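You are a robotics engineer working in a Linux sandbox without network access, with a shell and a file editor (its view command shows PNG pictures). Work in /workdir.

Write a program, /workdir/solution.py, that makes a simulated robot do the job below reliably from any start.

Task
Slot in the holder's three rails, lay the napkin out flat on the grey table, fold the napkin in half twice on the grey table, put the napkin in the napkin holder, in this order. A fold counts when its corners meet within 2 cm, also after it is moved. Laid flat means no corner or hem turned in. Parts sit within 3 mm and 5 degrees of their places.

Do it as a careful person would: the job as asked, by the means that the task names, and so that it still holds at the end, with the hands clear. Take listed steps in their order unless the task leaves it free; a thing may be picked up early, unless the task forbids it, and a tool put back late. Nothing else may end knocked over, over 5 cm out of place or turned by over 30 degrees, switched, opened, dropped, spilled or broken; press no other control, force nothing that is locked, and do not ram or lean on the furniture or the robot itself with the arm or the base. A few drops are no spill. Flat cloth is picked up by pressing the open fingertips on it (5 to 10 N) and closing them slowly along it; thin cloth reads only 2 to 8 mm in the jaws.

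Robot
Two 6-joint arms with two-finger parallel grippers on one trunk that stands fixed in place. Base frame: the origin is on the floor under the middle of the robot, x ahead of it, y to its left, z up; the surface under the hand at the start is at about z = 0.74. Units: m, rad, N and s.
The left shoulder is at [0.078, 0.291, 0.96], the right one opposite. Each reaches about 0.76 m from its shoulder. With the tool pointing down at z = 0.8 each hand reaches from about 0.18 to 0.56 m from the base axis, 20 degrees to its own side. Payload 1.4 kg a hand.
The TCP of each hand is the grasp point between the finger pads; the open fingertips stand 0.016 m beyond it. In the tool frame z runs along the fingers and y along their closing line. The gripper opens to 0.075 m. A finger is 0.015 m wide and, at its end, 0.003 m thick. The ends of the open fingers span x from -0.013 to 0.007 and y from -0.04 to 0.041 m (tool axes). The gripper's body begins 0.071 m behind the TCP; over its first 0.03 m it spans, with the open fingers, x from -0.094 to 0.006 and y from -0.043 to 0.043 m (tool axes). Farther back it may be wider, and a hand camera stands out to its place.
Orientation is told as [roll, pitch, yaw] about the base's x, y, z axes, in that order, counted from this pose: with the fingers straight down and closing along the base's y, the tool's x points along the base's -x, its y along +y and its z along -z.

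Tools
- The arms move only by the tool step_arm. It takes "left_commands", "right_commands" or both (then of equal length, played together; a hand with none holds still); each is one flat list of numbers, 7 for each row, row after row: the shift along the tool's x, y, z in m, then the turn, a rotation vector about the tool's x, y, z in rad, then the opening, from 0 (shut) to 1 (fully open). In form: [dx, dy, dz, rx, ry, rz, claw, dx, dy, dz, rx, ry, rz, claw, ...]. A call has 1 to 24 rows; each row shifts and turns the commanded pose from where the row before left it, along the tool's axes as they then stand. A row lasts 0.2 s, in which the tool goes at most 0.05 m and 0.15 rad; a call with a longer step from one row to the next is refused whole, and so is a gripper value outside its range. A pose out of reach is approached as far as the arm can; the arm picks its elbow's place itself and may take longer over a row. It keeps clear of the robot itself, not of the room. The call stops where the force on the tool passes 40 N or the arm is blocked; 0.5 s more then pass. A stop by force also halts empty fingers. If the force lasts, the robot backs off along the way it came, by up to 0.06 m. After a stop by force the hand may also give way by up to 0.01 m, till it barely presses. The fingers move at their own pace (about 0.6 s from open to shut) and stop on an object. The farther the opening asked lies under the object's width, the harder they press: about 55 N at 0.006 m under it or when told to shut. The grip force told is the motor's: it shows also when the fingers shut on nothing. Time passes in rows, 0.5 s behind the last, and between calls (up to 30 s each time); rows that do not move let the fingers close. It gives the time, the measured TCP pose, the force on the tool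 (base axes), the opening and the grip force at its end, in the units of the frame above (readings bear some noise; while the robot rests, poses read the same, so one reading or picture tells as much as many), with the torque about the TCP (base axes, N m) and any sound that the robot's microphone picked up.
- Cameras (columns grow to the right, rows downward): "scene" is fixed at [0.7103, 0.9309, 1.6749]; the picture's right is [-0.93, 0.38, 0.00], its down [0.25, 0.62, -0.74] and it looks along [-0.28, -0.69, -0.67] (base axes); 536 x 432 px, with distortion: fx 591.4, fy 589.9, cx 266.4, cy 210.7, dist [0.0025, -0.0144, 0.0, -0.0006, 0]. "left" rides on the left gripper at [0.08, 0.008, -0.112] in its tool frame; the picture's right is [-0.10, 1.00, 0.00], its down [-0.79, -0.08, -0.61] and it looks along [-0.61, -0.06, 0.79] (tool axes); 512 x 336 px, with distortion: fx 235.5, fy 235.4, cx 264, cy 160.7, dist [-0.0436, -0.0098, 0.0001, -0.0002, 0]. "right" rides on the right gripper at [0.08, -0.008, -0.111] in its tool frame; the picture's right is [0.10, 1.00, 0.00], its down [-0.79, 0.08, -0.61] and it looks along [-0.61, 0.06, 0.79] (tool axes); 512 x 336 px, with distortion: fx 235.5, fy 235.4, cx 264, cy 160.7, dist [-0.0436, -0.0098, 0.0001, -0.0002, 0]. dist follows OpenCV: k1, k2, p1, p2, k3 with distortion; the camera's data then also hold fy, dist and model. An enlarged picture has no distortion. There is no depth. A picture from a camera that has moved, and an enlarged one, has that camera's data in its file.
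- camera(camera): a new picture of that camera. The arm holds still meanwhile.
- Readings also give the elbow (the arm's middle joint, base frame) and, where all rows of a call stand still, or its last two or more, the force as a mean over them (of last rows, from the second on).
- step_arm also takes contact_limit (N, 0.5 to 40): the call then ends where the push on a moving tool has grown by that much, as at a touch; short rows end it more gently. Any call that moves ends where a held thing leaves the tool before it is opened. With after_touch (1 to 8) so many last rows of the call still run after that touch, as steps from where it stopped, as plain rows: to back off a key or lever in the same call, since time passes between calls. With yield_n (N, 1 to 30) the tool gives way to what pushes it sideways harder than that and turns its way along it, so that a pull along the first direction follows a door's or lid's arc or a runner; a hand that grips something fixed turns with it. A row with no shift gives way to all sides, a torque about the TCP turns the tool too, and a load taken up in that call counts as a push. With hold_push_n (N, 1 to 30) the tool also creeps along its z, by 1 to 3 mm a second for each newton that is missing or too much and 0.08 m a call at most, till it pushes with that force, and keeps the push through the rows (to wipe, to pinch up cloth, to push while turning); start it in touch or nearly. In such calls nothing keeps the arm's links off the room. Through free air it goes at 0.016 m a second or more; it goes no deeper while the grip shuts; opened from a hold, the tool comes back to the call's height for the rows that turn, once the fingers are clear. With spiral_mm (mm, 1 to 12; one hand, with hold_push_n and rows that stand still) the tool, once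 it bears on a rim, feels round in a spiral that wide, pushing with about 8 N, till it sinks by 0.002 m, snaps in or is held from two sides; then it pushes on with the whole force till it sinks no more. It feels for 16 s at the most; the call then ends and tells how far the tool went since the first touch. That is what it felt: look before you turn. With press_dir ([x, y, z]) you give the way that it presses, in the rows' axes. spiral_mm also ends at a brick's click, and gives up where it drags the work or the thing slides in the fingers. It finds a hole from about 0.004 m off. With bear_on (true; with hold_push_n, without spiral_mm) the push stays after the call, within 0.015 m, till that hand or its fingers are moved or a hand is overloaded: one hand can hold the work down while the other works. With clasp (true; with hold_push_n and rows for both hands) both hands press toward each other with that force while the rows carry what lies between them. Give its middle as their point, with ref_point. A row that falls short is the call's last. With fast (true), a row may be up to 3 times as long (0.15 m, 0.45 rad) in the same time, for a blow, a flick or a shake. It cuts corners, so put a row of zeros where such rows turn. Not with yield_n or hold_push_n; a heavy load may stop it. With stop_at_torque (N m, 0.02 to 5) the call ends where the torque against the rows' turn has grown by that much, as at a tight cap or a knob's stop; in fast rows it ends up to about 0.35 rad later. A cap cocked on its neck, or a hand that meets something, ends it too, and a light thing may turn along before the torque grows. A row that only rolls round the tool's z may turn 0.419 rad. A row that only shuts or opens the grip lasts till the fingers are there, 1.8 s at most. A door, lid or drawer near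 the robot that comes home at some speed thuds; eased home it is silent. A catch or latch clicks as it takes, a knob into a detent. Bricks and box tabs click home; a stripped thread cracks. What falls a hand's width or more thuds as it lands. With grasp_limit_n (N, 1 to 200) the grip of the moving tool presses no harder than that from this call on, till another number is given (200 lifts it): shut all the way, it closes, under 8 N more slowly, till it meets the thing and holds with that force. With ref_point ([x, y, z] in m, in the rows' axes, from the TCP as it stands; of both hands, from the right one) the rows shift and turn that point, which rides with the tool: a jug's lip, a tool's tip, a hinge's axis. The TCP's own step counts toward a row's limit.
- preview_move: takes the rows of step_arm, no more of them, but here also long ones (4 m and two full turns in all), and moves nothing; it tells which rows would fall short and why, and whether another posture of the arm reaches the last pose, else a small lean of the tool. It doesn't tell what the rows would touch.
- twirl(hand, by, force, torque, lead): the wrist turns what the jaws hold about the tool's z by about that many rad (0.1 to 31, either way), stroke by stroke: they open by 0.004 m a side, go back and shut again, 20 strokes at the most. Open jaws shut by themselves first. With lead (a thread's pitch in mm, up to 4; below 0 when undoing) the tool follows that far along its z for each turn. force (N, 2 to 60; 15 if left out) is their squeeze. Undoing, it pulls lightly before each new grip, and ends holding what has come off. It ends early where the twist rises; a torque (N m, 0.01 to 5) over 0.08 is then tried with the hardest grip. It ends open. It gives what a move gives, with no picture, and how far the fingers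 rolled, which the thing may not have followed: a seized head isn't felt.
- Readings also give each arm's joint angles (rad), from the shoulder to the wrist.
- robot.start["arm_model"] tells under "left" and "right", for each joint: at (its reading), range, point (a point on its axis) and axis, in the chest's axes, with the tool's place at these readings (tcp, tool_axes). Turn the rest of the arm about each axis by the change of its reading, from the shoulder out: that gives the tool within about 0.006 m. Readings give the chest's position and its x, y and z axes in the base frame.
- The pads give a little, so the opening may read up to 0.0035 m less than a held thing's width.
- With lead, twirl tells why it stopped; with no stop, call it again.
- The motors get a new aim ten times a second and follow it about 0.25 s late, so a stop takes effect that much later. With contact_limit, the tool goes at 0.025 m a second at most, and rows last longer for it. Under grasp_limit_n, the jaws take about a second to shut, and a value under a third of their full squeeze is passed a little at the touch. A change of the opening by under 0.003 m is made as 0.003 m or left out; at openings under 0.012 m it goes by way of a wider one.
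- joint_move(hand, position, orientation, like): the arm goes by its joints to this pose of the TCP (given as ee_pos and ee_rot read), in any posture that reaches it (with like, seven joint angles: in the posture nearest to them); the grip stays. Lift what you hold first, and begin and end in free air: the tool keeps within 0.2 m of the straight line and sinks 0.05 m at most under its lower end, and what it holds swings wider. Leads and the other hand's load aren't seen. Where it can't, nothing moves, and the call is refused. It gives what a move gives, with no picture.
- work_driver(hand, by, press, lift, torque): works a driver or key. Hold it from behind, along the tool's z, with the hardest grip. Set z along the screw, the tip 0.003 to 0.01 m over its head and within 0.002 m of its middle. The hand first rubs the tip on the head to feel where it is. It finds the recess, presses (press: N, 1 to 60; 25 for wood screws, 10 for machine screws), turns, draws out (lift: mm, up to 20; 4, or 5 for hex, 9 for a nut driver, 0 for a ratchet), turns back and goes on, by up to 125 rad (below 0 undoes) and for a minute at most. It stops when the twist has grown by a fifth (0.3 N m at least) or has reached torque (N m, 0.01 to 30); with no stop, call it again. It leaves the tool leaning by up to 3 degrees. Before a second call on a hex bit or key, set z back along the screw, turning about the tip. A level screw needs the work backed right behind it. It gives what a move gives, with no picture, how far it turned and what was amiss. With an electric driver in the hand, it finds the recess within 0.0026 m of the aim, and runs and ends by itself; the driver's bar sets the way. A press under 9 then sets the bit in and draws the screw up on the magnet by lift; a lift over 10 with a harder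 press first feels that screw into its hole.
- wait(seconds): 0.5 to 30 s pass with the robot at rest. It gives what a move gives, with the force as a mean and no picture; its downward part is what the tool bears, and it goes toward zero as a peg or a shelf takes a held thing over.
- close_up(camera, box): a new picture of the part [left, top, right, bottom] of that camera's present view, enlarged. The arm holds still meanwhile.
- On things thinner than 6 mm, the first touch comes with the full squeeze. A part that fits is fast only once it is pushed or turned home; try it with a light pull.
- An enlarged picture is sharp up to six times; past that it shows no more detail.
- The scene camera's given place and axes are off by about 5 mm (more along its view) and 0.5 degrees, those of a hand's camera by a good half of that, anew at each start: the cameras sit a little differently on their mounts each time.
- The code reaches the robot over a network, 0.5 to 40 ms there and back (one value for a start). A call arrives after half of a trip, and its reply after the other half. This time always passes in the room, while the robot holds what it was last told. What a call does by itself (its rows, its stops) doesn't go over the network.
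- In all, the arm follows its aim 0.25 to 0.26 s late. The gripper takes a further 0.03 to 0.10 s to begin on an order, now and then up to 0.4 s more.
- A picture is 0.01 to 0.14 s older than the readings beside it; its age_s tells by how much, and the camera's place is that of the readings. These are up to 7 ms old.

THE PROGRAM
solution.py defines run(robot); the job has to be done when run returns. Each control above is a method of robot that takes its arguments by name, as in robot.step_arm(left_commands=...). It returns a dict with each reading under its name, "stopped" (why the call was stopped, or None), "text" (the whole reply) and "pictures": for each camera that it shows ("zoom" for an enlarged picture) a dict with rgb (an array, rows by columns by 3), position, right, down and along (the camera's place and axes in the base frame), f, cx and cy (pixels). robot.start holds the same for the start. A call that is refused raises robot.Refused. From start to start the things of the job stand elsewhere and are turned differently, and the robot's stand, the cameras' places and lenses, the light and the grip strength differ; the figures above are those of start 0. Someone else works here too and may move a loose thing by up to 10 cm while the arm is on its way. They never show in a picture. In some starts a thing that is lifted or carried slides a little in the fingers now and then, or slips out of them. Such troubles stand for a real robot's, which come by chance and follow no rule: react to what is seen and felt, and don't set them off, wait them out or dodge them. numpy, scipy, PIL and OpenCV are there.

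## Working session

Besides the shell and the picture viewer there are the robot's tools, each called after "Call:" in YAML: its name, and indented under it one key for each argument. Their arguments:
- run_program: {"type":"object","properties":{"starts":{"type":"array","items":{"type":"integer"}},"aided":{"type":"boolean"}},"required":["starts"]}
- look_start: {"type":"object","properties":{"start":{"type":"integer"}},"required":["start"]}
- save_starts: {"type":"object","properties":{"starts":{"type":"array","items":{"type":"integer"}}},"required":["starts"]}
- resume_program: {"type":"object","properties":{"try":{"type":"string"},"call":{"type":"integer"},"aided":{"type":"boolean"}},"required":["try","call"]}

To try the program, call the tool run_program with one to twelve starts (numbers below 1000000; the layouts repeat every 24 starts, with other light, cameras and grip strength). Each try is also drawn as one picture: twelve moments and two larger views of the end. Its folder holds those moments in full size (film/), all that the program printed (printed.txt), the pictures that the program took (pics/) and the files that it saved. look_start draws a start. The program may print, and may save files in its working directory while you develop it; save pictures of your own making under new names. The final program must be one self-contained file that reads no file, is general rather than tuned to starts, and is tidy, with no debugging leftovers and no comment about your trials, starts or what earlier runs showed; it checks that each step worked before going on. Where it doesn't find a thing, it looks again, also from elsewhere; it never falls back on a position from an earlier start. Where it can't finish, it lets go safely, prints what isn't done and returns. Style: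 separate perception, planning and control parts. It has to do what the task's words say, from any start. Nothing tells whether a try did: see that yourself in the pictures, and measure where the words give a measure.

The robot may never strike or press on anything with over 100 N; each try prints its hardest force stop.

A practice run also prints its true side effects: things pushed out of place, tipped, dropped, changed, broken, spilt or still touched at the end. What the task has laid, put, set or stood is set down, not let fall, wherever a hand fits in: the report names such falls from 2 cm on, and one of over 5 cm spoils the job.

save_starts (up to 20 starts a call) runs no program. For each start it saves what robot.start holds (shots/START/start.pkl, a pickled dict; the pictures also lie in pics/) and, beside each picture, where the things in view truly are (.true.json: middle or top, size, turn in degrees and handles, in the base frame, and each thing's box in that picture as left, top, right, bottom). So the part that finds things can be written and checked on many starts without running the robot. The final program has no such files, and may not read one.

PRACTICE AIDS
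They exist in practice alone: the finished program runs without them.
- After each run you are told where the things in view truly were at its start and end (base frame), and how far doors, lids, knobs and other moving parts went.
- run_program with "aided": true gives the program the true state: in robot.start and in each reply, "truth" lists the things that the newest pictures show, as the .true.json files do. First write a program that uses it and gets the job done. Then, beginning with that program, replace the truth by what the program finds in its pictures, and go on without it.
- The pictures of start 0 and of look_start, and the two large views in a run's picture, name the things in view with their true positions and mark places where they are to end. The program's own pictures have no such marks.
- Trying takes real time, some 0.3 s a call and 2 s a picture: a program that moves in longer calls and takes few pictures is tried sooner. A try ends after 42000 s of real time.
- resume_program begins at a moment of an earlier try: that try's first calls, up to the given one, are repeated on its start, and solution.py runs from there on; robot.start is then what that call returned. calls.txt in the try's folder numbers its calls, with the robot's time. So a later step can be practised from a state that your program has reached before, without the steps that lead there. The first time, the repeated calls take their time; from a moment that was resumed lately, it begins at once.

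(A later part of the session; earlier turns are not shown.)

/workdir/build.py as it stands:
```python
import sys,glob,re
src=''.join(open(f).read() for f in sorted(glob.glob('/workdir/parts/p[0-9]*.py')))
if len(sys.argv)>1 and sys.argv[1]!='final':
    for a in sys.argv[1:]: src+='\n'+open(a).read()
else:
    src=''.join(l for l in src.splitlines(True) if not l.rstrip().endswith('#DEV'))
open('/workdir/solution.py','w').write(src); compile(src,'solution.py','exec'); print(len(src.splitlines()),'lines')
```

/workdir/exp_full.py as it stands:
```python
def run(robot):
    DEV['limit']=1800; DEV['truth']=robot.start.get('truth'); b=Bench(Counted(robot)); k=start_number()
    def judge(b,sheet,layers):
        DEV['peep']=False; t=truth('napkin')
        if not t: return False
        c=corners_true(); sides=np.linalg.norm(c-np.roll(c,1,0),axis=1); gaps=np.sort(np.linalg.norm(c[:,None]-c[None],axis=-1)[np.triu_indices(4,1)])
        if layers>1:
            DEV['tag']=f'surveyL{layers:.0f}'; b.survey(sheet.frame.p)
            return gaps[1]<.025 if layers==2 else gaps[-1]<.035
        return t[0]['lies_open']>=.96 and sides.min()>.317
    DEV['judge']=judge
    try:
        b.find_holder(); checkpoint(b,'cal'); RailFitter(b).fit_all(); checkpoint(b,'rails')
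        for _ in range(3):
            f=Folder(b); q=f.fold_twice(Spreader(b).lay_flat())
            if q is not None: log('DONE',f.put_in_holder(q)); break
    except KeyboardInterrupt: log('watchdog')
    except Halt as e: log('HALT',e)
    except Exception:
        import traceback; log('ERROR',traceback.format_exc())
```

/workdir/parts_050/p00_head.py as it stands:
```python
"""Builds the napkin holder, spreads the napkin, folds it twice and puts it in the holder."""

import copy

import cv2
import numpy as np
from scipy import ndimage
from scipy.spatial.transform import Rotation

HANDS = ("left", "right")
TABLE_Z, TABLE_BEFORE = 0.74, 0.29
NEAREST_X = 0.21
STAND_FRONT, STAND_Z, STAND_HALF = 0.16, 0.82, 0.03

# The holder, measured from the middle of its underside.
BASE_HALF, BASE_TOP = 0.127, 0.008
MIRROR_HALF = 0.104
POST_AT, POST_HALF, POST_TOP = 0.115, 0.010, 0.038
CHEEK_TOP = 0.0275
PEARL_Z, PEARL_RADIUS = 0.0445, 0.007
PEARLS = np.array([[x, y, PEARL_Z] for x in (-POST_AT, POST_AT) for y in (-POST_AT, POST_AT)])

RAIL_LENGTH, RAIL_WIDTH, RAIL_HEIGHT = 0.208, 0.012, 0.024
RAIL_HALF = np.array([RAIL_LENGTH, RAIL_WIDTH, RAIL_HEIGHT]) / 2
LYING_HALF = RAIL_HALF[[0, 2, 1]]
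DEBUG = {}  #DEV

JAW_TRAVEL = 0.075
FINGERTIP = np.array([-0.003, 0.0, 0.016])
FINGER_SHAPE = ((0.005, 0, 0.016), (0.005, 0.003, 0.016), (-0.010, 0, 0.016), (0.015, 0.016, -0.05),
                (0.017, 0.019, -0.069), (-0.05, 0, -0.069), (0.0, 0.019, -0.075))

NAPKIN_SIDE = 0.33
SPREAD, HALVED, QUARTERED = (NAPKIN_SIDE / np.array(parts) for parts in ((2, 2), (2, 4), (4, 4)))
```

```bash
cd /workdir && cat parts/p05_dev.py parts/p70_job.py parts/p32_sheet.py && cat st.py
```

```text
import sys, os, time, pickle  #DEV
np.set_printoptions(precision=4, suppress=True, linewidth=190)  #DEV
DEV = dict(pics=[], t0=time.time(), file=None, truth=None, tag='')  #DEV
def log(*a):  #DEV
    if DEV['file'] is None: DEV['file'] = open('log.txt', 'a', buffering=1) if '/runs/' in os.getcwd() else sys.stdout  #DEV
    print(*a, file=DEV['file'])  #DEV
def record(rig, camera, picture, reply, view):  #DEV
    watch()  #DEV
    DEV['truth'] = reply.get('truth', DEV['truth']); n = len(DEV['pics']); DEV['pics'].append(n)  #DEV
    os.makedirs('rec', exist_ok=True)  #DEV
    pic = dict(picture); pic['rgb'] = cv2.imencode('.png', picture['rgb'][..., ::-1])[1]  #DEV
    pickle.dump(dict(pic=pic, cam=camera, tag=DEV['tag'], grey=rig.grey[camera], truth=reply.get('truth'), fingers=np.packbits(view.fingers), cal=(view.pose.p, view.pose.R), tools={h: (a.pose.p, a.pose.R) for h, a in rig.arms.items()}, qs={h: a.q for h, a in rig.arms.items()}, lead={h: a.lead for h, a in rig.arms.items()}, lag={h: a.aim_q - a.q for h, a in rig.arms.items()}, r={k: v for k, v in rig.reply.items() if k not in ('pictures', 'text', 'truth')}), open(f'rec/{n:03d}.pkl', 'wb'))  #DEV
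    log(f'  pic {n} {camera} {DEV["tag"]}')  #DEV
def trace(rig, chunks):  #DEV
    watch()  #DEV
    for l in rig.reply['text'].splitlines():  #DEV
        if not l.startswith(('left_', 'right_', 'time_s', 'chest', 'left joints allow', 'right joints allow', 'truth', 'stops so far')): log('    TEXT', l[:300])  #DEV
    for a, c in chunks.items(): log(f"    t={rig.reply['time_s']:.1f} real={time.time()-DEV['t0']:.0f} {a.name[0]} n={len(c)} tip={(a.tip*1000).round(1)} miss={(a.miss*1000).round(1)} rot={np.degrees(rotvec(a.goal.R@a.pose.R.T)).round(1)} lag={((a.aim_q-a.q)*1000).round(0)} F={rig.reply[a.name+'_wrist_force']} w={a.width} gf={a.squeeze} {rig.reply['stopped'] or ''}")  #DEV
def truth(name): return [t for t in DEV['truth'] if t['name'] == name]  #DEV
def start_number(): return int(os.getcwd().split('start')[-1].split('_')[0])  #DEV
DEV['limit'] = 1500  #DEV
def watch():  #DEV
    if '/runs/' in os.getcwd() and time.time() - DEV['t0'] > DEV['limit']: raise KeyboardInterrupt('watchdog')  #DEV
class Counted:  #DEV
    def __init__(s, robot, n=0): s.r = robot; s.start = robot.start; s.Refused = robot.Refused; DEV['calls'] = n  #DEV
    def __getattr__(s, k):  #DEV
        def f(**kw): r = getattr(s.r, k)(**kw); DEV['calls'] += 1; return r  #DEV
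        return f  #DEV
def checkpoint(b, name, **extra):  #DEV
    c = b.calibration; d = dict(start=b.rig.robot.start, calls=DEV['calls'], state=c.state, spread=c.spread, reply={k: v for k, v in b.rig.reply.items() if k != 'pictures'}, slotted=[(p.p, p.R) for p in b.slotted], extra=extra, arms={h: {k: getattr(a, k) for k in ('aim_q', 'goal_q', 'lead', 'push', 'opening', 'motors')} for h, a in b.rig.arms.items()})  #DEV
    pickle.dump(d, open(f'ck_{name}.pkl', 'wb')); log('CHECKPOINT', name, 'call', DEV['calls'])  #DEV
def restore(cls, robot, file):  #DEV
    DEV['t0'] = time.time(); d = pickle.load(open(file, 'rb')); r = Counted(robot, d['calls']); r.start = d['start']; b = cls(r)  #DEV
    b.calibration = c = Calibration(b.arms, Pose()); c.state, c.spread = d['state'], d['spread']; b.rig.read(d['reply']); b.slotted = [Pose(*p) for p in d['slotted']]  #DEV
    for h, a in b.rig.arms.items():  #DEV
        a.__dict__.update(d['arms'][h]); a.calibrate(c.state[c.part[a]][:6], c.state[c.part[a]][6:])  #DEV
    return b, d['extra']  #DEV
def napkin_truth(tag=''):  #DEV
    for t in (truth('napkin') if DEV['truth'] else [])[:1]:  #DEV
        oc = np.array(t['own_corners']); log('NAPKIN', tag, 'open', t['lies_open'], 'top', t['top_z'], (oc * 1000).round().astype(int).tolist(), 'sides', (np.linalg.norm(oc - np.roll(oc, 1, 0), axis=1) * 1000).round())  #DEV
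def rail_truth(rail, holder):  #DEV
    if not DEV['truth']: return  #DEV
    H = [t for t in truth('napkin holder') if 'centre' in t]; R = truth('rhinestone rail')  #DEV
    if not H or not R: return log('    truth: none')  #DEV
    H = flat_pose(at_height(H[0]['centre'], TABLE_Z), np.radians(H[0]['yaw'] + 90)); mine = holder.inverse() @ rail  #DEV
    t = min(R, key=lambda t: norm(H.inverse() @ t['centre'] - mine.p))  #DEV
    log('    truth: rail', ((H.inverse() @ t['centre']) * 1000).round(), 'yaw', t['yaw'], 'tilt', t['tilt'], t['foot_top_z'], 'believed', (mine.p * 1000).round(1), round(np.degrees(mine.yaw), 1), 'holder', H.p[:2], round(np.degrees(H.yaw)))  #DEV
def rails_truth():  #DEV
    H = [t for t in truth('napkin holder') if 'centre' in t] if DEV['truth'] else []  #DEV
    if not H: return None  #DEV
    H = flat_pose(at_height(H[0]['centre'], TABLE_Z), np.radians(H[0]['yaw'] + 90))  #DEV
    return [((H.inverse() @ t['centre']) * 1000).round().astype(int).tolist() + [t['tilt']] for t in truth('rhinestone rail')]  #DEV
def zoom(rig, tag, point, reach=.2): DEV['tag'] = tag; rig.zoom(np.array(point), reach); napkin_truth(tag)  #DEV
def corners_true(): t = truth('napkin') if DEV['truth'] else []; return np.array(t[0]['own_corners']) if t else None  #DEV
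def fold_truth(tag):  #DEV
    c = corners_true()  #DEV
    if c is not None: log(tag, 'xy gaps', np.sort(np.linalg.norm(c[:, None, :2] - c[None, :, :2], axis=-1)[np.triu_indices(4, 1)] * 1000).round())  #DEV
def peep(rig, tag, arms):  #DEV
    if DEV.get('peep') or not arms: DEV['tag'] = tag; [rig.look(c) for c in [a.name for a in arms] or ['scene']]  #DEV
def corner_ids(grips):  #DEV
    c = corners_true(); d = [np.linalg.norm((c - g.corner.point)[:, :2], axis=1) for g in grips] if c is not None else []  #DEV
    return ''.join(str(e.argmin()) if e.min() < .03 else 'abcd'[e.argmin()] if e.min() < .07 else '-' for e in d)  #DEV
def hold_hem(grips): return all(grip.at_corner and abs(wrap(tool_yaw(grip.pose) - heading(grip.hem), np.pi)) < 0.4 for grip in grips)  #DEV


# =============================================================================
# The job: looking round
# =============================================================================

class Bench:
    """The robot at the table: gets about, looks, and keeps track of the holder."""

    TRAVEL_Z = TABLE_Z + 0.11

    def __init__(self, robot):
        self.rig = Rig(robot)
        self.arms = list(self.rig.arms.values())
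        self.calibration = None
        self.slotted = []

    @property
    def holder(self):
        return self.calibration.holder

    @property
    def keep_out(self):
        """The part of the table's plan beyond the holder, where other pink things stand."""
        return TABLE_CHART.points(TABLE_Z)[..., 1] > self.holder.p[1] + BASE_HALF

    def travel(self, goals, opening=None, settle=0.0):
        """Takes the arms to these poses, rising clear of the table first. An arm that gets stuck draws off and tries again."""
        for _ in range(3):
            rise = {arm: Way(arm.goal.shifted((self.TRAVEL_Z - arm.tip[2]) * UP)) for arm in goals
                    if arm.tip[2] < self.TRAVEL_Z - 0.03}
            joints = {arm: arm.chain.solve(rise[arm].pose, arm.goal_q)[0] if arm in rise else arm.goal_q for arm in self.arms}
            idle = [arm for arm in self.arms if arm.tip[2] > self.TRAVEL_Z - 0.03 and arm.opening > 0]
            swings = [{arm: Way(pose, opening if arm in goals else None, swing=True) for arm, pose in stage.items()}
                      for stage in plan_route(joints, goals, idle)]
            done = self.rig.move(*([rise] if rise else []), *swings, speed=0.04, free=False)
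            if done or all(arm.pose.gap(pose)[0] < 0.03 and arm.pose.gap(pose)[1] < 0.2 for arm, pose in goals.items()):
                break
            log('  STUCK')  #DEV
            for arm in goals:
                room = at_height([0.36, 0.25 * arm.side], max(arm.tip[2], self.TRAVEL_Z))
                self.rig.go(arm, arm.goal.shifted(0.06 * unit(room - arm.tip)), free=False)
        for arm in goals:
            arm.stand_free()
        if settle:
            self.rig.settle(list(goals), settle)

    def rest(self, arms):
        away = {arm: rest_pose(arm) for arm in arms if norm(rest_pose(arm).p - arm.pose.p) > 0.03}
        if away:
            self.travel(away)

    def sight_holder(self, arm, view, anew=False):
        """Measures the holder in a hand's picture; anew, it may have been moved. Gives its pose in that picture, or None."""
        guess, score = spot_holder(view, self.holder)
        if score < 0.1:
            return None
        seen, agree, spread = fit_holder(view, guess, np.r_[[0.02] * 3, [0.08] * 3],
                                         rails=[guess @ place for place in self.slotted], pearls=PEARLS if anew else ())
        log(f'  holder {arm.name} score {score:.2f} agree {agree}', len(DEBUG.get('pearls', ())))  #DEV
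        if agree < (50 if anew else 90):
            return None
        if anew:
            self.calibration.forget_holder(seen)
        self.calibration.add_holder(arm, view, seen, spread)
        return seen

    def look_at_holder(self, arm, yaw=0.0):
        """Finds the holder again. Gives a picture of the whole of it, and its pose in that picture."""
        for turn in yaw + np.array([0.0, 0.0, 0.3, -0.3, 0.6]):
            pose = view_pose(arm, self.holder.p - 0.04 * direction(turn), turn, 0.36, 0.55)
            if pose is not None:
                self.travel({arm: pose}, JAW_TRAVEL)
                view, before = self.rig.look(arm.name), self.holder
                seen = self.sight_holder(arm, view, anew=True)
                if seen is not None and norm(self.holder.p - before.p) < 0.025:
                    return view, seen
        raise Halt("the holder was lost from sight")

    def find_holder(self):
        """Finds the holder, and learns from pictures of it where the hands truly are."""
        DEV['tag'] = 'cal'  #DEV
        self.rest(self.arms)
        holder, score = max((spot_holder(self.rig.look(camera)) for camera in ("scene",) + HANDS), key=lambda s: s[1])
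        if score < 0.15:
            raise Halt("the holder was not found")
        self.calibration = Calibration(self.arms, holder)
        for arm in (self.rig.right, self.rig.left):
            views = []
            for turn, height in ((0.0, 0.36), (1.3, 0.34), (0.7, 0.25), (-0.7, 0.25), (-1.4, 0.34)):
                pose = view_pose(arm, self.holder.p, heading(outward(arm, self.holder.p)) + turn * arm.side, height)
                if pose is not None:
                    self.travel({arm: pose})
                    views.append(self.rig.look(arm.name))
                    self.sight_holder(arm, views[-1])
            self.calibration.add_fingertips(arm, views)
            if arm is self.rig.right:
                self.rest([arm])
        log('CAL', (self.calibration.state * 1000).round(0))  #DEV

    def check_sheet(self, near, half):
        """The napkin as a sheet, if it lies as a rectangle of these half sizes; else None."""
        self.rest(self.arms)
        DEV['tag'] = 'z-check'  #DEV
        layers = np.prod(SPREAD / half)
        found = measure_sheet(Sight(self.rig.zoom(near, 1.5 * half[0]), near[2] + 0.004 * layers - 0.003), half, self.keep_out)
        napkin_truth(f'check{layers:.0f}')  #DEV
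        if found is None:
            return None
        sheet, faults = found
        log('SHEET', (sheet.frame.p[:2] * 1000).round(), round(sheet.frame.yaw, 2), (sheet.half * 2000).round(), 'corners', (faults[:4] * 1000).round(), 'rim', np.sort(faults[4:][np.isfinite(faults[4:])] * 1000)[::-1][:5].round(), 'unseen', np.isnan(faults).sum())  #DEV
        if 'judge' in DEV: return sheet if DEV['judge'](self, sheet, layers) else None  #DEV
        slack = 0.01 if layers == 1 else 0.02
        return sheet if np.abs(sheet.half - half).max() < slack / 2 + 0.001 and not (faults > slack).any() else None

    def survey(self, near):
        """Looks at the napkin from both sides, and again where part of it was not seen."""
        rig, sights, napkin = self.rig, [], None
        goals = {arm: view_pose(arm, near + [0.0, 0.1 * arm.side, 0.0], -arm.side * np.pi / 2, 0.36, 0.5)
                 for arm in self.arms}
        for _ in range(5):
            goals = {arm: pose for arm, pose in goals.items() if pose is not None}
            if not goals:
                break
            self.travel(goals, JAW_TRAVEL)
            sights += [Sight(rig.look(arm.name)) for arm in goals]
            napkin = Napkin(sights, self.keep_out)
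            if not napkin.found or len(napkin.unseen) < 40:
                break
            gap = napkin.unseen[np.linalg.norm(napkin.unseen - napkin.unseen.mean(axis=0), axis=1).argmin()]
            arm = rig.left if gap[1] > 0.05 else rig.right
            self.rest([rig.other(arm)])
            goals = {arm: view_pose(arm, gap, heading(outward(arm, gap)), 0.35)}
        return napkin


class Sheet:
    """The napkin lying as a rectangle: frame is its middle, half its half sizes."""

    RIM = np.array([point for s in np.linspace(-1, 1, 12, endpoint=False) for point in ((s, -1), (1, s), (-s, 1), (-1, -s))])

    def __init__(self, frame, half):
        self.frame, self.half = frame, np.array(half, float)

    @classmethod
    def around(cls, napkin, half):
        """The rectangle of these half sizes, the longer one first, that covers the napkin best."""
        box = cv2.boxPoints(cv2.minAreaRect(napkin.points[:, :2].astype(np.float32)))
        longer = max(box[1] - box[0], box[2] - box[1], key=norm)
        period = np.pi / 2 if half[0] == half[1] else np.pi
        return cls(flat_pose(at_height(box.mean(axis=0), TABLE_Z), wrap(heading(longer), period)), half)

    def at(self, u, v):
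        """The point at these parts of the half sizes."""
        return self.frame @ [u * self.half[0], v * self.half[1], 0.0]

    def outline_in(self, sight):
        local = self.frame.inverse() @ TABLE_CHART.points(TABLE_Z)
        points, seen = sight.outline((np.abs(local[..., :2]) < self.half + 0.02).all(axis=-1))
        return points[seen]

    def fitted(self, points, give=0.004):
        """The rectangle that fits outline points best. Its half sizes may give by about so much."""
        sheet = self
        for scale in (0.02, 0.01, 0.005, 0.003, 0.003):
            local = (sheet.frame.inverse() @ points)[:, :2]
            axis = (np.abs(local) - sheet.half).argmax(axis=1)
            normal = np.eye(2)[axis] * np.sign(local)
            errors = (local * normal).sum(axis=1) - sheet.half[axis]
            slopes = np.c_[normal, local[:, 0] * normal[:, 1] - local[:, 1] * normal[:, 0], np.abs(normal)]
            weights = 1 / (1 + (errors / scale) ** 2) / 0.01 ** 2
            firm = 1 / np.square([0.03, 0.03, 0.3, give, give])
            step = np.linalg.solve(slopes.T @ (weights[:, None] * slopes) + np.diag(firm),
                                   slopes.T @ (weights * errors) + firm * np.r_[0, 0, 0, self.half - sheet.half])
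            sheet = Sheet(sheet.frame @ flat_pose([step[0], step[1], 0.0], step[2]), sheet.half + step[3:])
        return sheet

    def faults(self, sight, points):
        """How far the cloth's outline strays from each point of the rim; nan where the picture doesn't show."""
        rim = np.array([self.at(u, v) for u, v in self.RIM])
        shown = ndimage.map_coordinates(ndimage.binary_erosion(sight.known, iterations=6), TABLE_CHART.index(rim).T, order=0)
        if len(points) == 0:
            return np.full(len(rim), np.nan)
        gaps = np.linalg.norm(rim[:, None, :2] - points[None, :, :2], axis=-1).min(axis=1)
        return np.where(shown, gaps, np.nan)


def measure_sheet(sight, half, keep_out):
    """The cloth in a picture as a rectangle of about these half sizes, and its rim's faults. None if there is none."""
    napkin = Napkin([sight], keep_out)
    guess = Sheet.around(napkin, half) if napkin.found else None
    points = [] if guess is None else guess.outline_in(sight)
    if len(points) < 150:
        return None
    sheet = guess.fitted(points)
    return sheet, sheet.faults(sight, points)
import sys,glob,re
for d in sorted(glob.glob('runs/'+sys.argv[1])):
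    out=[]; real=''
    for l in open(d+'/log.txt'):
        if l.startswith('    t='): real=l.split()[1][5:]
        elif l.startswith('NAPKIN check'): out.append(' >'+re.search(r'open (\S+)',l)[1][1:]+' |')
        elif l.startswith('NAPKIN z-let'): out.append(' let'+re.search(r'open (\S+)',l)[1][1:])
        elif l.startswith('GRIPS'): out.append(' '+l.split()[-1].replace('away','A').replace('toward','T'))
        elif l.startswith(('TOW','SHORT','TAKE','FIX','TIDY')): out.append(' '+l.split()[0])
        elif l.startswith(('FOLD1','FOLD2','PUT','DONE','HALT','FOLD no','ERROR','watchdog')): out.append(' '+re.sub(r'\.? +',' ',l.strip())[:50])
        elif 'TEXT' in l and 'left the tool' not in l:
            w=' !'+('body' if 'body' in l else 'other' if 'other arm' in l else 'blocked' if 'blocked' in l else 'force' if 'force' in l else 'sound' if 'sound' in l or 'thud' in l else 'joint')
            if out[-1:]!=[w]: out.append(w)
    print(d.split('start')[-1]+':',''.join(out),f'[{real}]')
```

```bash
cd /workdir && cat parts/p00_head.py parts/p42_poses.py parts/p44_grips.py
```

```text
"""Builds the napkin holder, spreads the napkin, folds it twice and puts it in the holder."""

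import copy
import itertools

import cv2
import numpy as np
from scipy import ndimage
from scipy.spatial.transform import Rotation

HANDS = ("left", "right")
TABLE_Z, TABLE_BEFORE = 0.74, 0.29
NEAREST_X = 0.21
STAND_FRONT, STAND_Z, STAND_HALF = 0.16, 0.82, 0.03

# The holder, measured from the middle of its underside.
BASE_HALF, BASE_TOP = 0.127, 0.008
MIRROR_HALF = 0.104
POST_AT, POST_HALF, POST_TOP = 0.115, 0.010, 0.038
CHEEK_TOP = 0.0275
PEARL_Z, PEARL_RADIUS = 0.0445, 0.007
PEARLS = np.array([[x, y, PEARL_Z] for x in (-POST_AT, POST_AT) for y in (-POST_AT, POST_AT)])

RAIL_LENGTH, RAIL_WIDTH, RAIL_HEIGHT = 0.208, 0.012, 0.024
RAIL_HALF = np.array([RAIL_LENGTH, RAIL_WIDTH, RAIL_HEIGHT]) / 2
LYING_HALF = RAIL_HALF[[0, 2, 1]]
DEBUG = {}  #DEV

JAW_TRAVEL = 0.075
FINGERTIP = np.array([-0.003, 0.0, 0.016])
FINGER_SHAPE = ((0.005, 0, 0.016), (0.005, 0.003, 0.016), (-0.010, 0, 0.016), (0.015, 0.016, -0.05),
                (0.017, 0.019, -0.069), (-0.05, 0, -0.069), (0.0, 0.019, -0.075))

NAPKIN_SIDE = 0.33
SPREAD, HALVED, QUARTERED = (NAPKIN_SIDE / np.array(parts) for parts in ((2, 2), (2, 4), (4, 4)))


def tip_pose(tip, axes):
    """The tool's pose that has its fingertips at this point."""
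    return Pose(np.asarray(tip, float) - axes @ FINGERTIP, axes)


def outward(arm, point):
    return direction(heading(np.asarray(point) - arm.chain.base))


def carry_pose(tip, yaw, lean=0.0):
    """The fingers leaning by so much about their closing line, away from the camera's side."""
    return tip_pose(tip, tool_axes(yaw, lean * direction(yaw)))


def arms_apart(joints):
    """The gap between two arms at these joint angles."""
    return balls_apart(*(arm.chain.body(q) for arm, q in joints.items()))


def clearance(poses):
    return arms_apart({arm: arm.chain.solve(pose)[0] for arm, pose in poses.items()})


def route_clearance(joints, stages):
    """The least gap between the arms, or one and the stand, on swings through stages of joint angles."""
    gaps = []
    for stage in stages:
        for part in np.linspace(0.1, 1, 10):
            now = {arm: q + part * (stage.get(arm, q) - q) for arm, q in joints.items()}
            gaps += [arms_apart(now)] + [arm.chain.off_stand(now[arm]) + 0.013 for arm in stage]
        joints = {**joints, **stage}
    return min(gaps)


def plan_route(joints, goals, idle):
    """Stages of poses that take the arms from these joint angles to their goals, clear of the robot. Idle arms may make way."""
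    singly = [{arm: pose} for arm, pose in goals.items()]
    aside = {arm: rest_pose(arm) for arm in joints if arm in goals or arm in idle}
    halfway = {arm: arm.chain.forward((joints[arm] + arm.chain.solve(pose)[0]) / 2) for arm, pose in goals.items()}
    routes = [[goals], singly, singly[::-1]]
    routes += [[{arm: pose.shifted([out, 0.0, 0.0]) for arm, pose in halfway.items()}, goals] for out in (0.05, 0.1)]
    routes += [[{arm: pose}, goals] for arm, pose in aside.items()] + [[aside, goals]]
    best = (-np.inf, None)
    for route in routes:
        gap = route_clearance(joints, [{arm: arm.chain.solve(pose)[0] for arm, pose in stage.items()} for stage in route])
        best = (gap, route) if gap > best[0] + 0.003 else best
        if gap > 0.025:
            break
    if best[0] < .025 or best[1] is not routes[0]: log(f'  ROUTE gap {best[0]:.3f}', [i for i, r in enumerate(routes) if r is best[1]], [[a.name for a in s] for s in best[1]])  #DEV
    return best[1]


def off_holder(arm, q, holder):
    """How far the hand, but for its fingertips, keeps from the holder."""
    balls = np.delete(arm.chain.body(q)[9:], 8, axis=0)
    return min(off_box(balls, holder, (BASE_HALF, BASE_HALF, POST_TOP)), balls_apart(balls, np.c_[holder @ PEARLS, [0.011] * 4]))


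def can_pinch(arm, pose, holder):
    """Whether the arm reaches this low pose with something to spare, clear of the stand and the holder."""
    wrist = pose @ [-0.044, 0.0, -0.185] - arm.chain.base
    if norm(wrist[:2]) > 0.55 or abs(wrap(tool_yaw(pose) - heading(wrist))) > 2.0:
        return False
    q, reached = arm.chain.solve(pose.shifted(0.008 * outward(arm, pose.p)))
    return reached and arm.chain.off_stand(q) > 0.022 and off_holder(arm, q, holder) > 0.003


def pinch_pose(arm, point, yaw, swerve, holder, lean=0.0):
    """A reachable pose with both fingertips level at this point, turned from yaw by swerve at most, and its cost.

    It leans by lean or more, if it can."""
    turns = np.arange(-int(swerve / 0.13), int(swerve / 0.13) + 1) * 0.13
    for cost, turn, lean in sorted((abs(turn) + 0.8 * abs(part - lean), turn, part) for turn in turns
                                   for part in np.arange(-6, 7) * 0.1):
        pose = carry_pose(point, yaw + turn, lean)
        if can_pinch(arm, pose, holder):
            return pose, cost
    return None, np.inf


def view_pose(arm, target, yaw, height, slant=0.31):
    """A reachable pose from which the arm's camera, about so high, sees the target clear of the fingers."""
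    sight = unit([-0.3, 0.0, 0.95])
    for back in np.arange(0.0, 0.4, 0.03):
        for lift in (height, height - 0.03, height - 0.06):
            eye = target + lift * (UP - slant * direction(yaw)) - back * outward(arm, target)
            eye[0] = max(eye[0], NEAREST_X)
            axes = tool_axes(yaw)
            turn = np.cross(axes @ sight, unit(target - eye))
            axes = rot(unit(turn) * np.arcsin(norm(turn))) @ axes
            pose = Pose(eye - axes @ arm.mount.p, axes)
            q, reached = arm.chain.solve(pose)
            if reached and pose.p[0] > NEAREST_X and pose.p[2] > TABLE_Z + 0.1 and arm.chain.off_stand(q) > 0.02:
                return pose
    return None


def rest_pose(arm):
    return carry_pose([0.29, 0.42 * arm.side, 0.94], 0.0)


def tool_yaw(pose):
    """The yaw that tool_axes takes for this pose, lean aside."""
    lean = np.cross(-UP, pose.R[:, 2])
    upright = rot(-unit(lean) * np.arccos(np.clip(-pose.R[2, 2], -1, 1))) @ pose.R
    return heading(-upright[:, 0])


# =============================================================================
# Planning: where to take the napkin
# =============================================================================

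class Grip:
    """A pinch of cloth next to a tip of its outline. It raises a pleat along the hem that runs most nearly toward `toward`.

    Wide jaws take all layers, narrow ones often just the uppermost."""

    WIDE, NARROW, CREST = 0.068, 0.046, 0.046

    def __init__(self, arm, corner, toward, opening):
        self.arm, self.corner, self.toward, self.opening = arm, corner, toward, opening
        self.pose, self.cost = None, np.inf

    @property
    def point(self):
        return self.pose @ FINGERTIP

    @property
    def at_corner(self):
        return self.corner.flaw < 2.6

    @property
    def hem(self):
        return max(self.corner.hems, key=lambda hem: hem @ self.toward) if self.at_corner else self.toward

    def plan(self, cloth, holder, lean=0.0):
        """Finds how the hand can stand at the tip, and where. Tells whether it can."""
        point = at_height(self.corner.point + 0.06 * self.corner.inward - 0.028 * self.hem, TABLE_Z)
        self.pose, self.cost = pinch_pose(self.arm, point, heading(self.hem), 1.6, holder, lean)
        if self.cost > 0.6:
            pose, cost = pinch_pose(self.arm, point, heading(-self.hem), 0.55, holder, -lean)
            if cost + 0.3 < self.cost:
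                self.pose, self.cost = pose, cost + 0.3
        return self.pose is not None and self.place(cloth, holder)

    def place(self, cloth, holder, margin=0.006):
        """Shifts the pinch to the place nearest to the tip that has both fingers on the cloth. Tells whether there is one."""
        tip, closing = self.corner.point, self.pose.R[:, 1]
        inset = self.CREST - margin if self.at_corner else self.opening / 2 + 0.003
        pads = np.array([side * inset * closing + s * unit(np.cross(closing, UP)) for side in (-1, 1) for s in (-0.006, 0.006)])
        shifts = Chart((-0.07, -0.07), (0.07, 0.07), 0.002).points(0.0).reshape(-1, 3)
        depth = ndimage.distance_transform_edt(cloth) * TABLE_CHART.cell
        index = TABLE_CHART.index((tip + shifts)[:, None] + pads)
        fits = ndimage.map_coordinates(depth, np.moveaxis(index, -1, 0), order=1).min(axis=1) > margin
        fits &= np.abs(holder.inverse() @ ((tip + shifts)[:, None] + pads))[..., :2].max(axis=-1).min(axis=1) > BASE_HALF + 0.012
        fits &= ((tip + shifts)[:, None] + pads)[..., 0].min(axis=1) > holder.p[0] - TABLE_BEFORE + 0.005
        if not fits.any():
            return False
        point = at_height(tip + shifts[fits][np.linalg.norm(shifts[fits], axis=1).argmin()], TABLE_Z)
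        pose = tip_pose(point, self.pose.R)
        if not can_pinch(self.arm, pose, holder):
            pose = pinch_pose(self.arm, point, tool_yaw(pose), 0.27, holder)[0]
        self.pose = self.pose if pose is None else pose
        return pose is not None


def backed_off(pose, back=0.09):
    return pose.shifted(-back * pose.R[:, 2])


def hovering(pose):
    return pose.shifted(0.08 * UP)


def grip_choices(napkin):
    """The corner-like tips, and the outermost points all round."""
    choices = [corner for corner in napkin.corners if corner.flaw < 3.5]
    for angle in np.arange(0, 2 * np.pi, np.pi / 8):
        tip = napkin.points[(napkin.points @ direction(angle)).argmax()]
        if all(norm(tip - other.point) > 0.03 for other in choices):
            inward = unit(napkin.points[np.linalg.norm(napkin.points - tip, axis=1) < 0.04].mean(axis=0) - tip)
            choices.append(Corner(tip, inward, (rot(0.7 * UP) @ inward, rot(-0.7 * UP) @ inward), 4.5))
    return choices


def hem_side(napkin, one, two):
    """The direction, square to the line between two tips, in which less cloth lies beyond it, and how far that reaches."""
    normal = unit(np.cross(two.point - one.point, UP))
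    return min(((sign * normal, ((napkin.points - one.point) @ (sign * normal)).max()) for sign in (1, -1)), key=lambda side: side[1])


def tip_cost(corner, shun):
    """Small for a tip that looks like one of the napkin's own corners. shun lists places, each with a cost of its own."""
    return 2.25 * np.log(np.clip(corner.flaw, 0.8, 4.5)) + sum(cost for place, cost in shun if norm(corner.point - place) < 0.06)


def likely_hems(napkin, shun):
    """Pairs of tips, the left one first, each with a cost that is small if they may well be the corners of one hem."""
    pairs, share = [], napkin.area / NAPKIN_SIDE ** 2
    for one, two in itertools.combinations(sorted(grip_choices(napkin), key=lambda corner: -corner.point[1]), 2):
        spare = norm(two.point - one.point) - NAPKIN_SIDE
        if spare > -0.18:
            cost = share * (47 * hem_side(napkin, one, two)[1] + 36 * max(0.0, -spare)) + 66 * np.clip(spare - 0.01, 0.0, 0.1)
            pairs.append((cost + tip_cost(one, shun) + tip_cost(two, shun) + 3 * share * unit(two.point - one.point)[1], one, two))
    return sorted(pairs, key=lambda pair: pair[0])


def choose_grips(napkin, hems, arms, holder, opening):
    """The cost of the likeliest of these hems that the hands reach, and a grip for each hand on it. None if they reach none."""
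    best = (np.inf, None)
    for cost, one, two in hems[:12]:
        line, outer = unit(two.point - one.point), hem_side(napkin, one, two)[0]
        if cost > best[0] or line[1] > -0.1:
            continue
        grips = [Grip(arm, corner, unit(arm.side * line + 0.35 * outer * (corner.flaw < 2.6)), opening) for arm, corner in zip(arms, (one, two))]
        for lean in (0.0, 0.3, 0.6):
            if not all(grip.plan(napkin.mask, holder, lean) for grip in grips):
                break
            if clearance({grip.arm: grip.pose for grip in grips}) > 0.035:
                best = min(best, (cost + sum(2 * max(0.0, grip.cost - 0.4) for grip in grips), grips), key=lambda pair: pair[0])
                break
    return best


def bring_within_reach(napkin, one, two, holder):
    """The motion of the napkin on the table that sets these two tips abreast before the hands, beside the holder."""
    turn = Pose().turned(np.clip(wrap(np.pi / 2 - heading(one.point - two.point)), -0.8, 0.8) * UP, napkin.centre)
    tips, points = turn @ np.array([one.point, two.point]), turn @ napkin.points
    ahead = max(np.clip(tips[:, 0].mean(), 0.32, 0.47) - tips[:, 0].mean(), holder.p[0] - TABLE_BEFORE - 0.03 - points[:, 0].min())
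    aside = min(-0.06 - tips[:, 1].mean(), holder.p[1] - BASE_HALF - 0.03 - points[:, 1].max())
    return turn.shifted([ahead, aside, 0.0])


def plan_slide(arms, spots, motion, holder):
    """An arm, and its poses that take one of these spots along with a motion. None if no arm can."""
    for spot in spots:
        frames = [Pose(spot).toward(motion @ Pose(spot), part) for part in (0.0, 0.33, 0.67, 1.0)]
        for arm in sorted(arms, key=lambda arm: norm(frames[1].p + frames[2].p - 2 * arm.chain.base)):
            for turn in (0.0, 0.5, -0.5, 1.0, -1.0, 1.5, -1.5):
                yaw = heading(outward(arm, frames[1].p)) - motion.yaw / 2 + turn
                poses = [pinch_pose(arm, frame.p, yaw + frame.yaw, 0.0, holder)[0] for frame in frames]
                if None not in poses:
                    return arm, poses
    return None


def trails_near(grips, napkin):
    """Whether the napkin lies on the robot's side of the hands, once these stand abreast."""
    return np.cross(grips[1].point - grips[0].point, napkin.centre - grips[0].point)[2] < 0


def choose_tow(napkin, arms, holder, opening, shun):
    """A grip for one hand, on the likeliest corner that it reaches, in a list that is empty if there is none."""
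    for corner in sorted(grip_choices(napkin), key=lambda corner: tip_cost(corner, shun)):
        for arm in sorted(arms, key=lambda arm: norm((corner.point - arm.chain.base)[:2])):
            grip = Grip(arm, corner, outward(arm, corner.point), opening)
            if grip.plan(napkin.mask, holder):
                return [grip]
    return []


def plan_line(points, holder):
    """Poses for both hands, the left one first, that pinch up one ridge between their points. None if there are none.

    On a long ridge both cameras stand outside. On a short one the hands stand one behind the other and lean apart."""
    (left, one), (right, two) = points.items()
    yaws = {left: heading(two - one), right: heading(one - two) if norm(two - one) > 0.2 else heading(two - one)}
    choices = []
    for arm, point in points.items():
        poses = [(abs(lean), carry_pose(point, yaws[arm], lean)) for lean in np.arange(-5, 8) * 0.1]
        choices.append([(cost, pose, arm.chain.solve(pose)[0]) for cost, pose in poses if can_pinch(arm, pose, holder)])
    pairs = sorted(((a, b) for a in choices[0] for b in choices[1]), key=lambda pair: pair[0][0] ** 2 + 2 * pair[1][0] ** 2)
    return next(({left: a[1], right: b[1]} for gap in (0.042, 0.03, 0.02) for a, b in pairs
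                 if arms_apart({left: a[2], right: b[2]}) > gap), None)
```

```bash
cd /workdir && sed -i "s/('TOW','SHORT','TAKE','FIX','TIDY')/('TOW','SHORT','TAKE','FIX','SLIDE')/" st.py && cp exp_full.py exp.py && python build.py exp.py
```

```text
2473 lines
```

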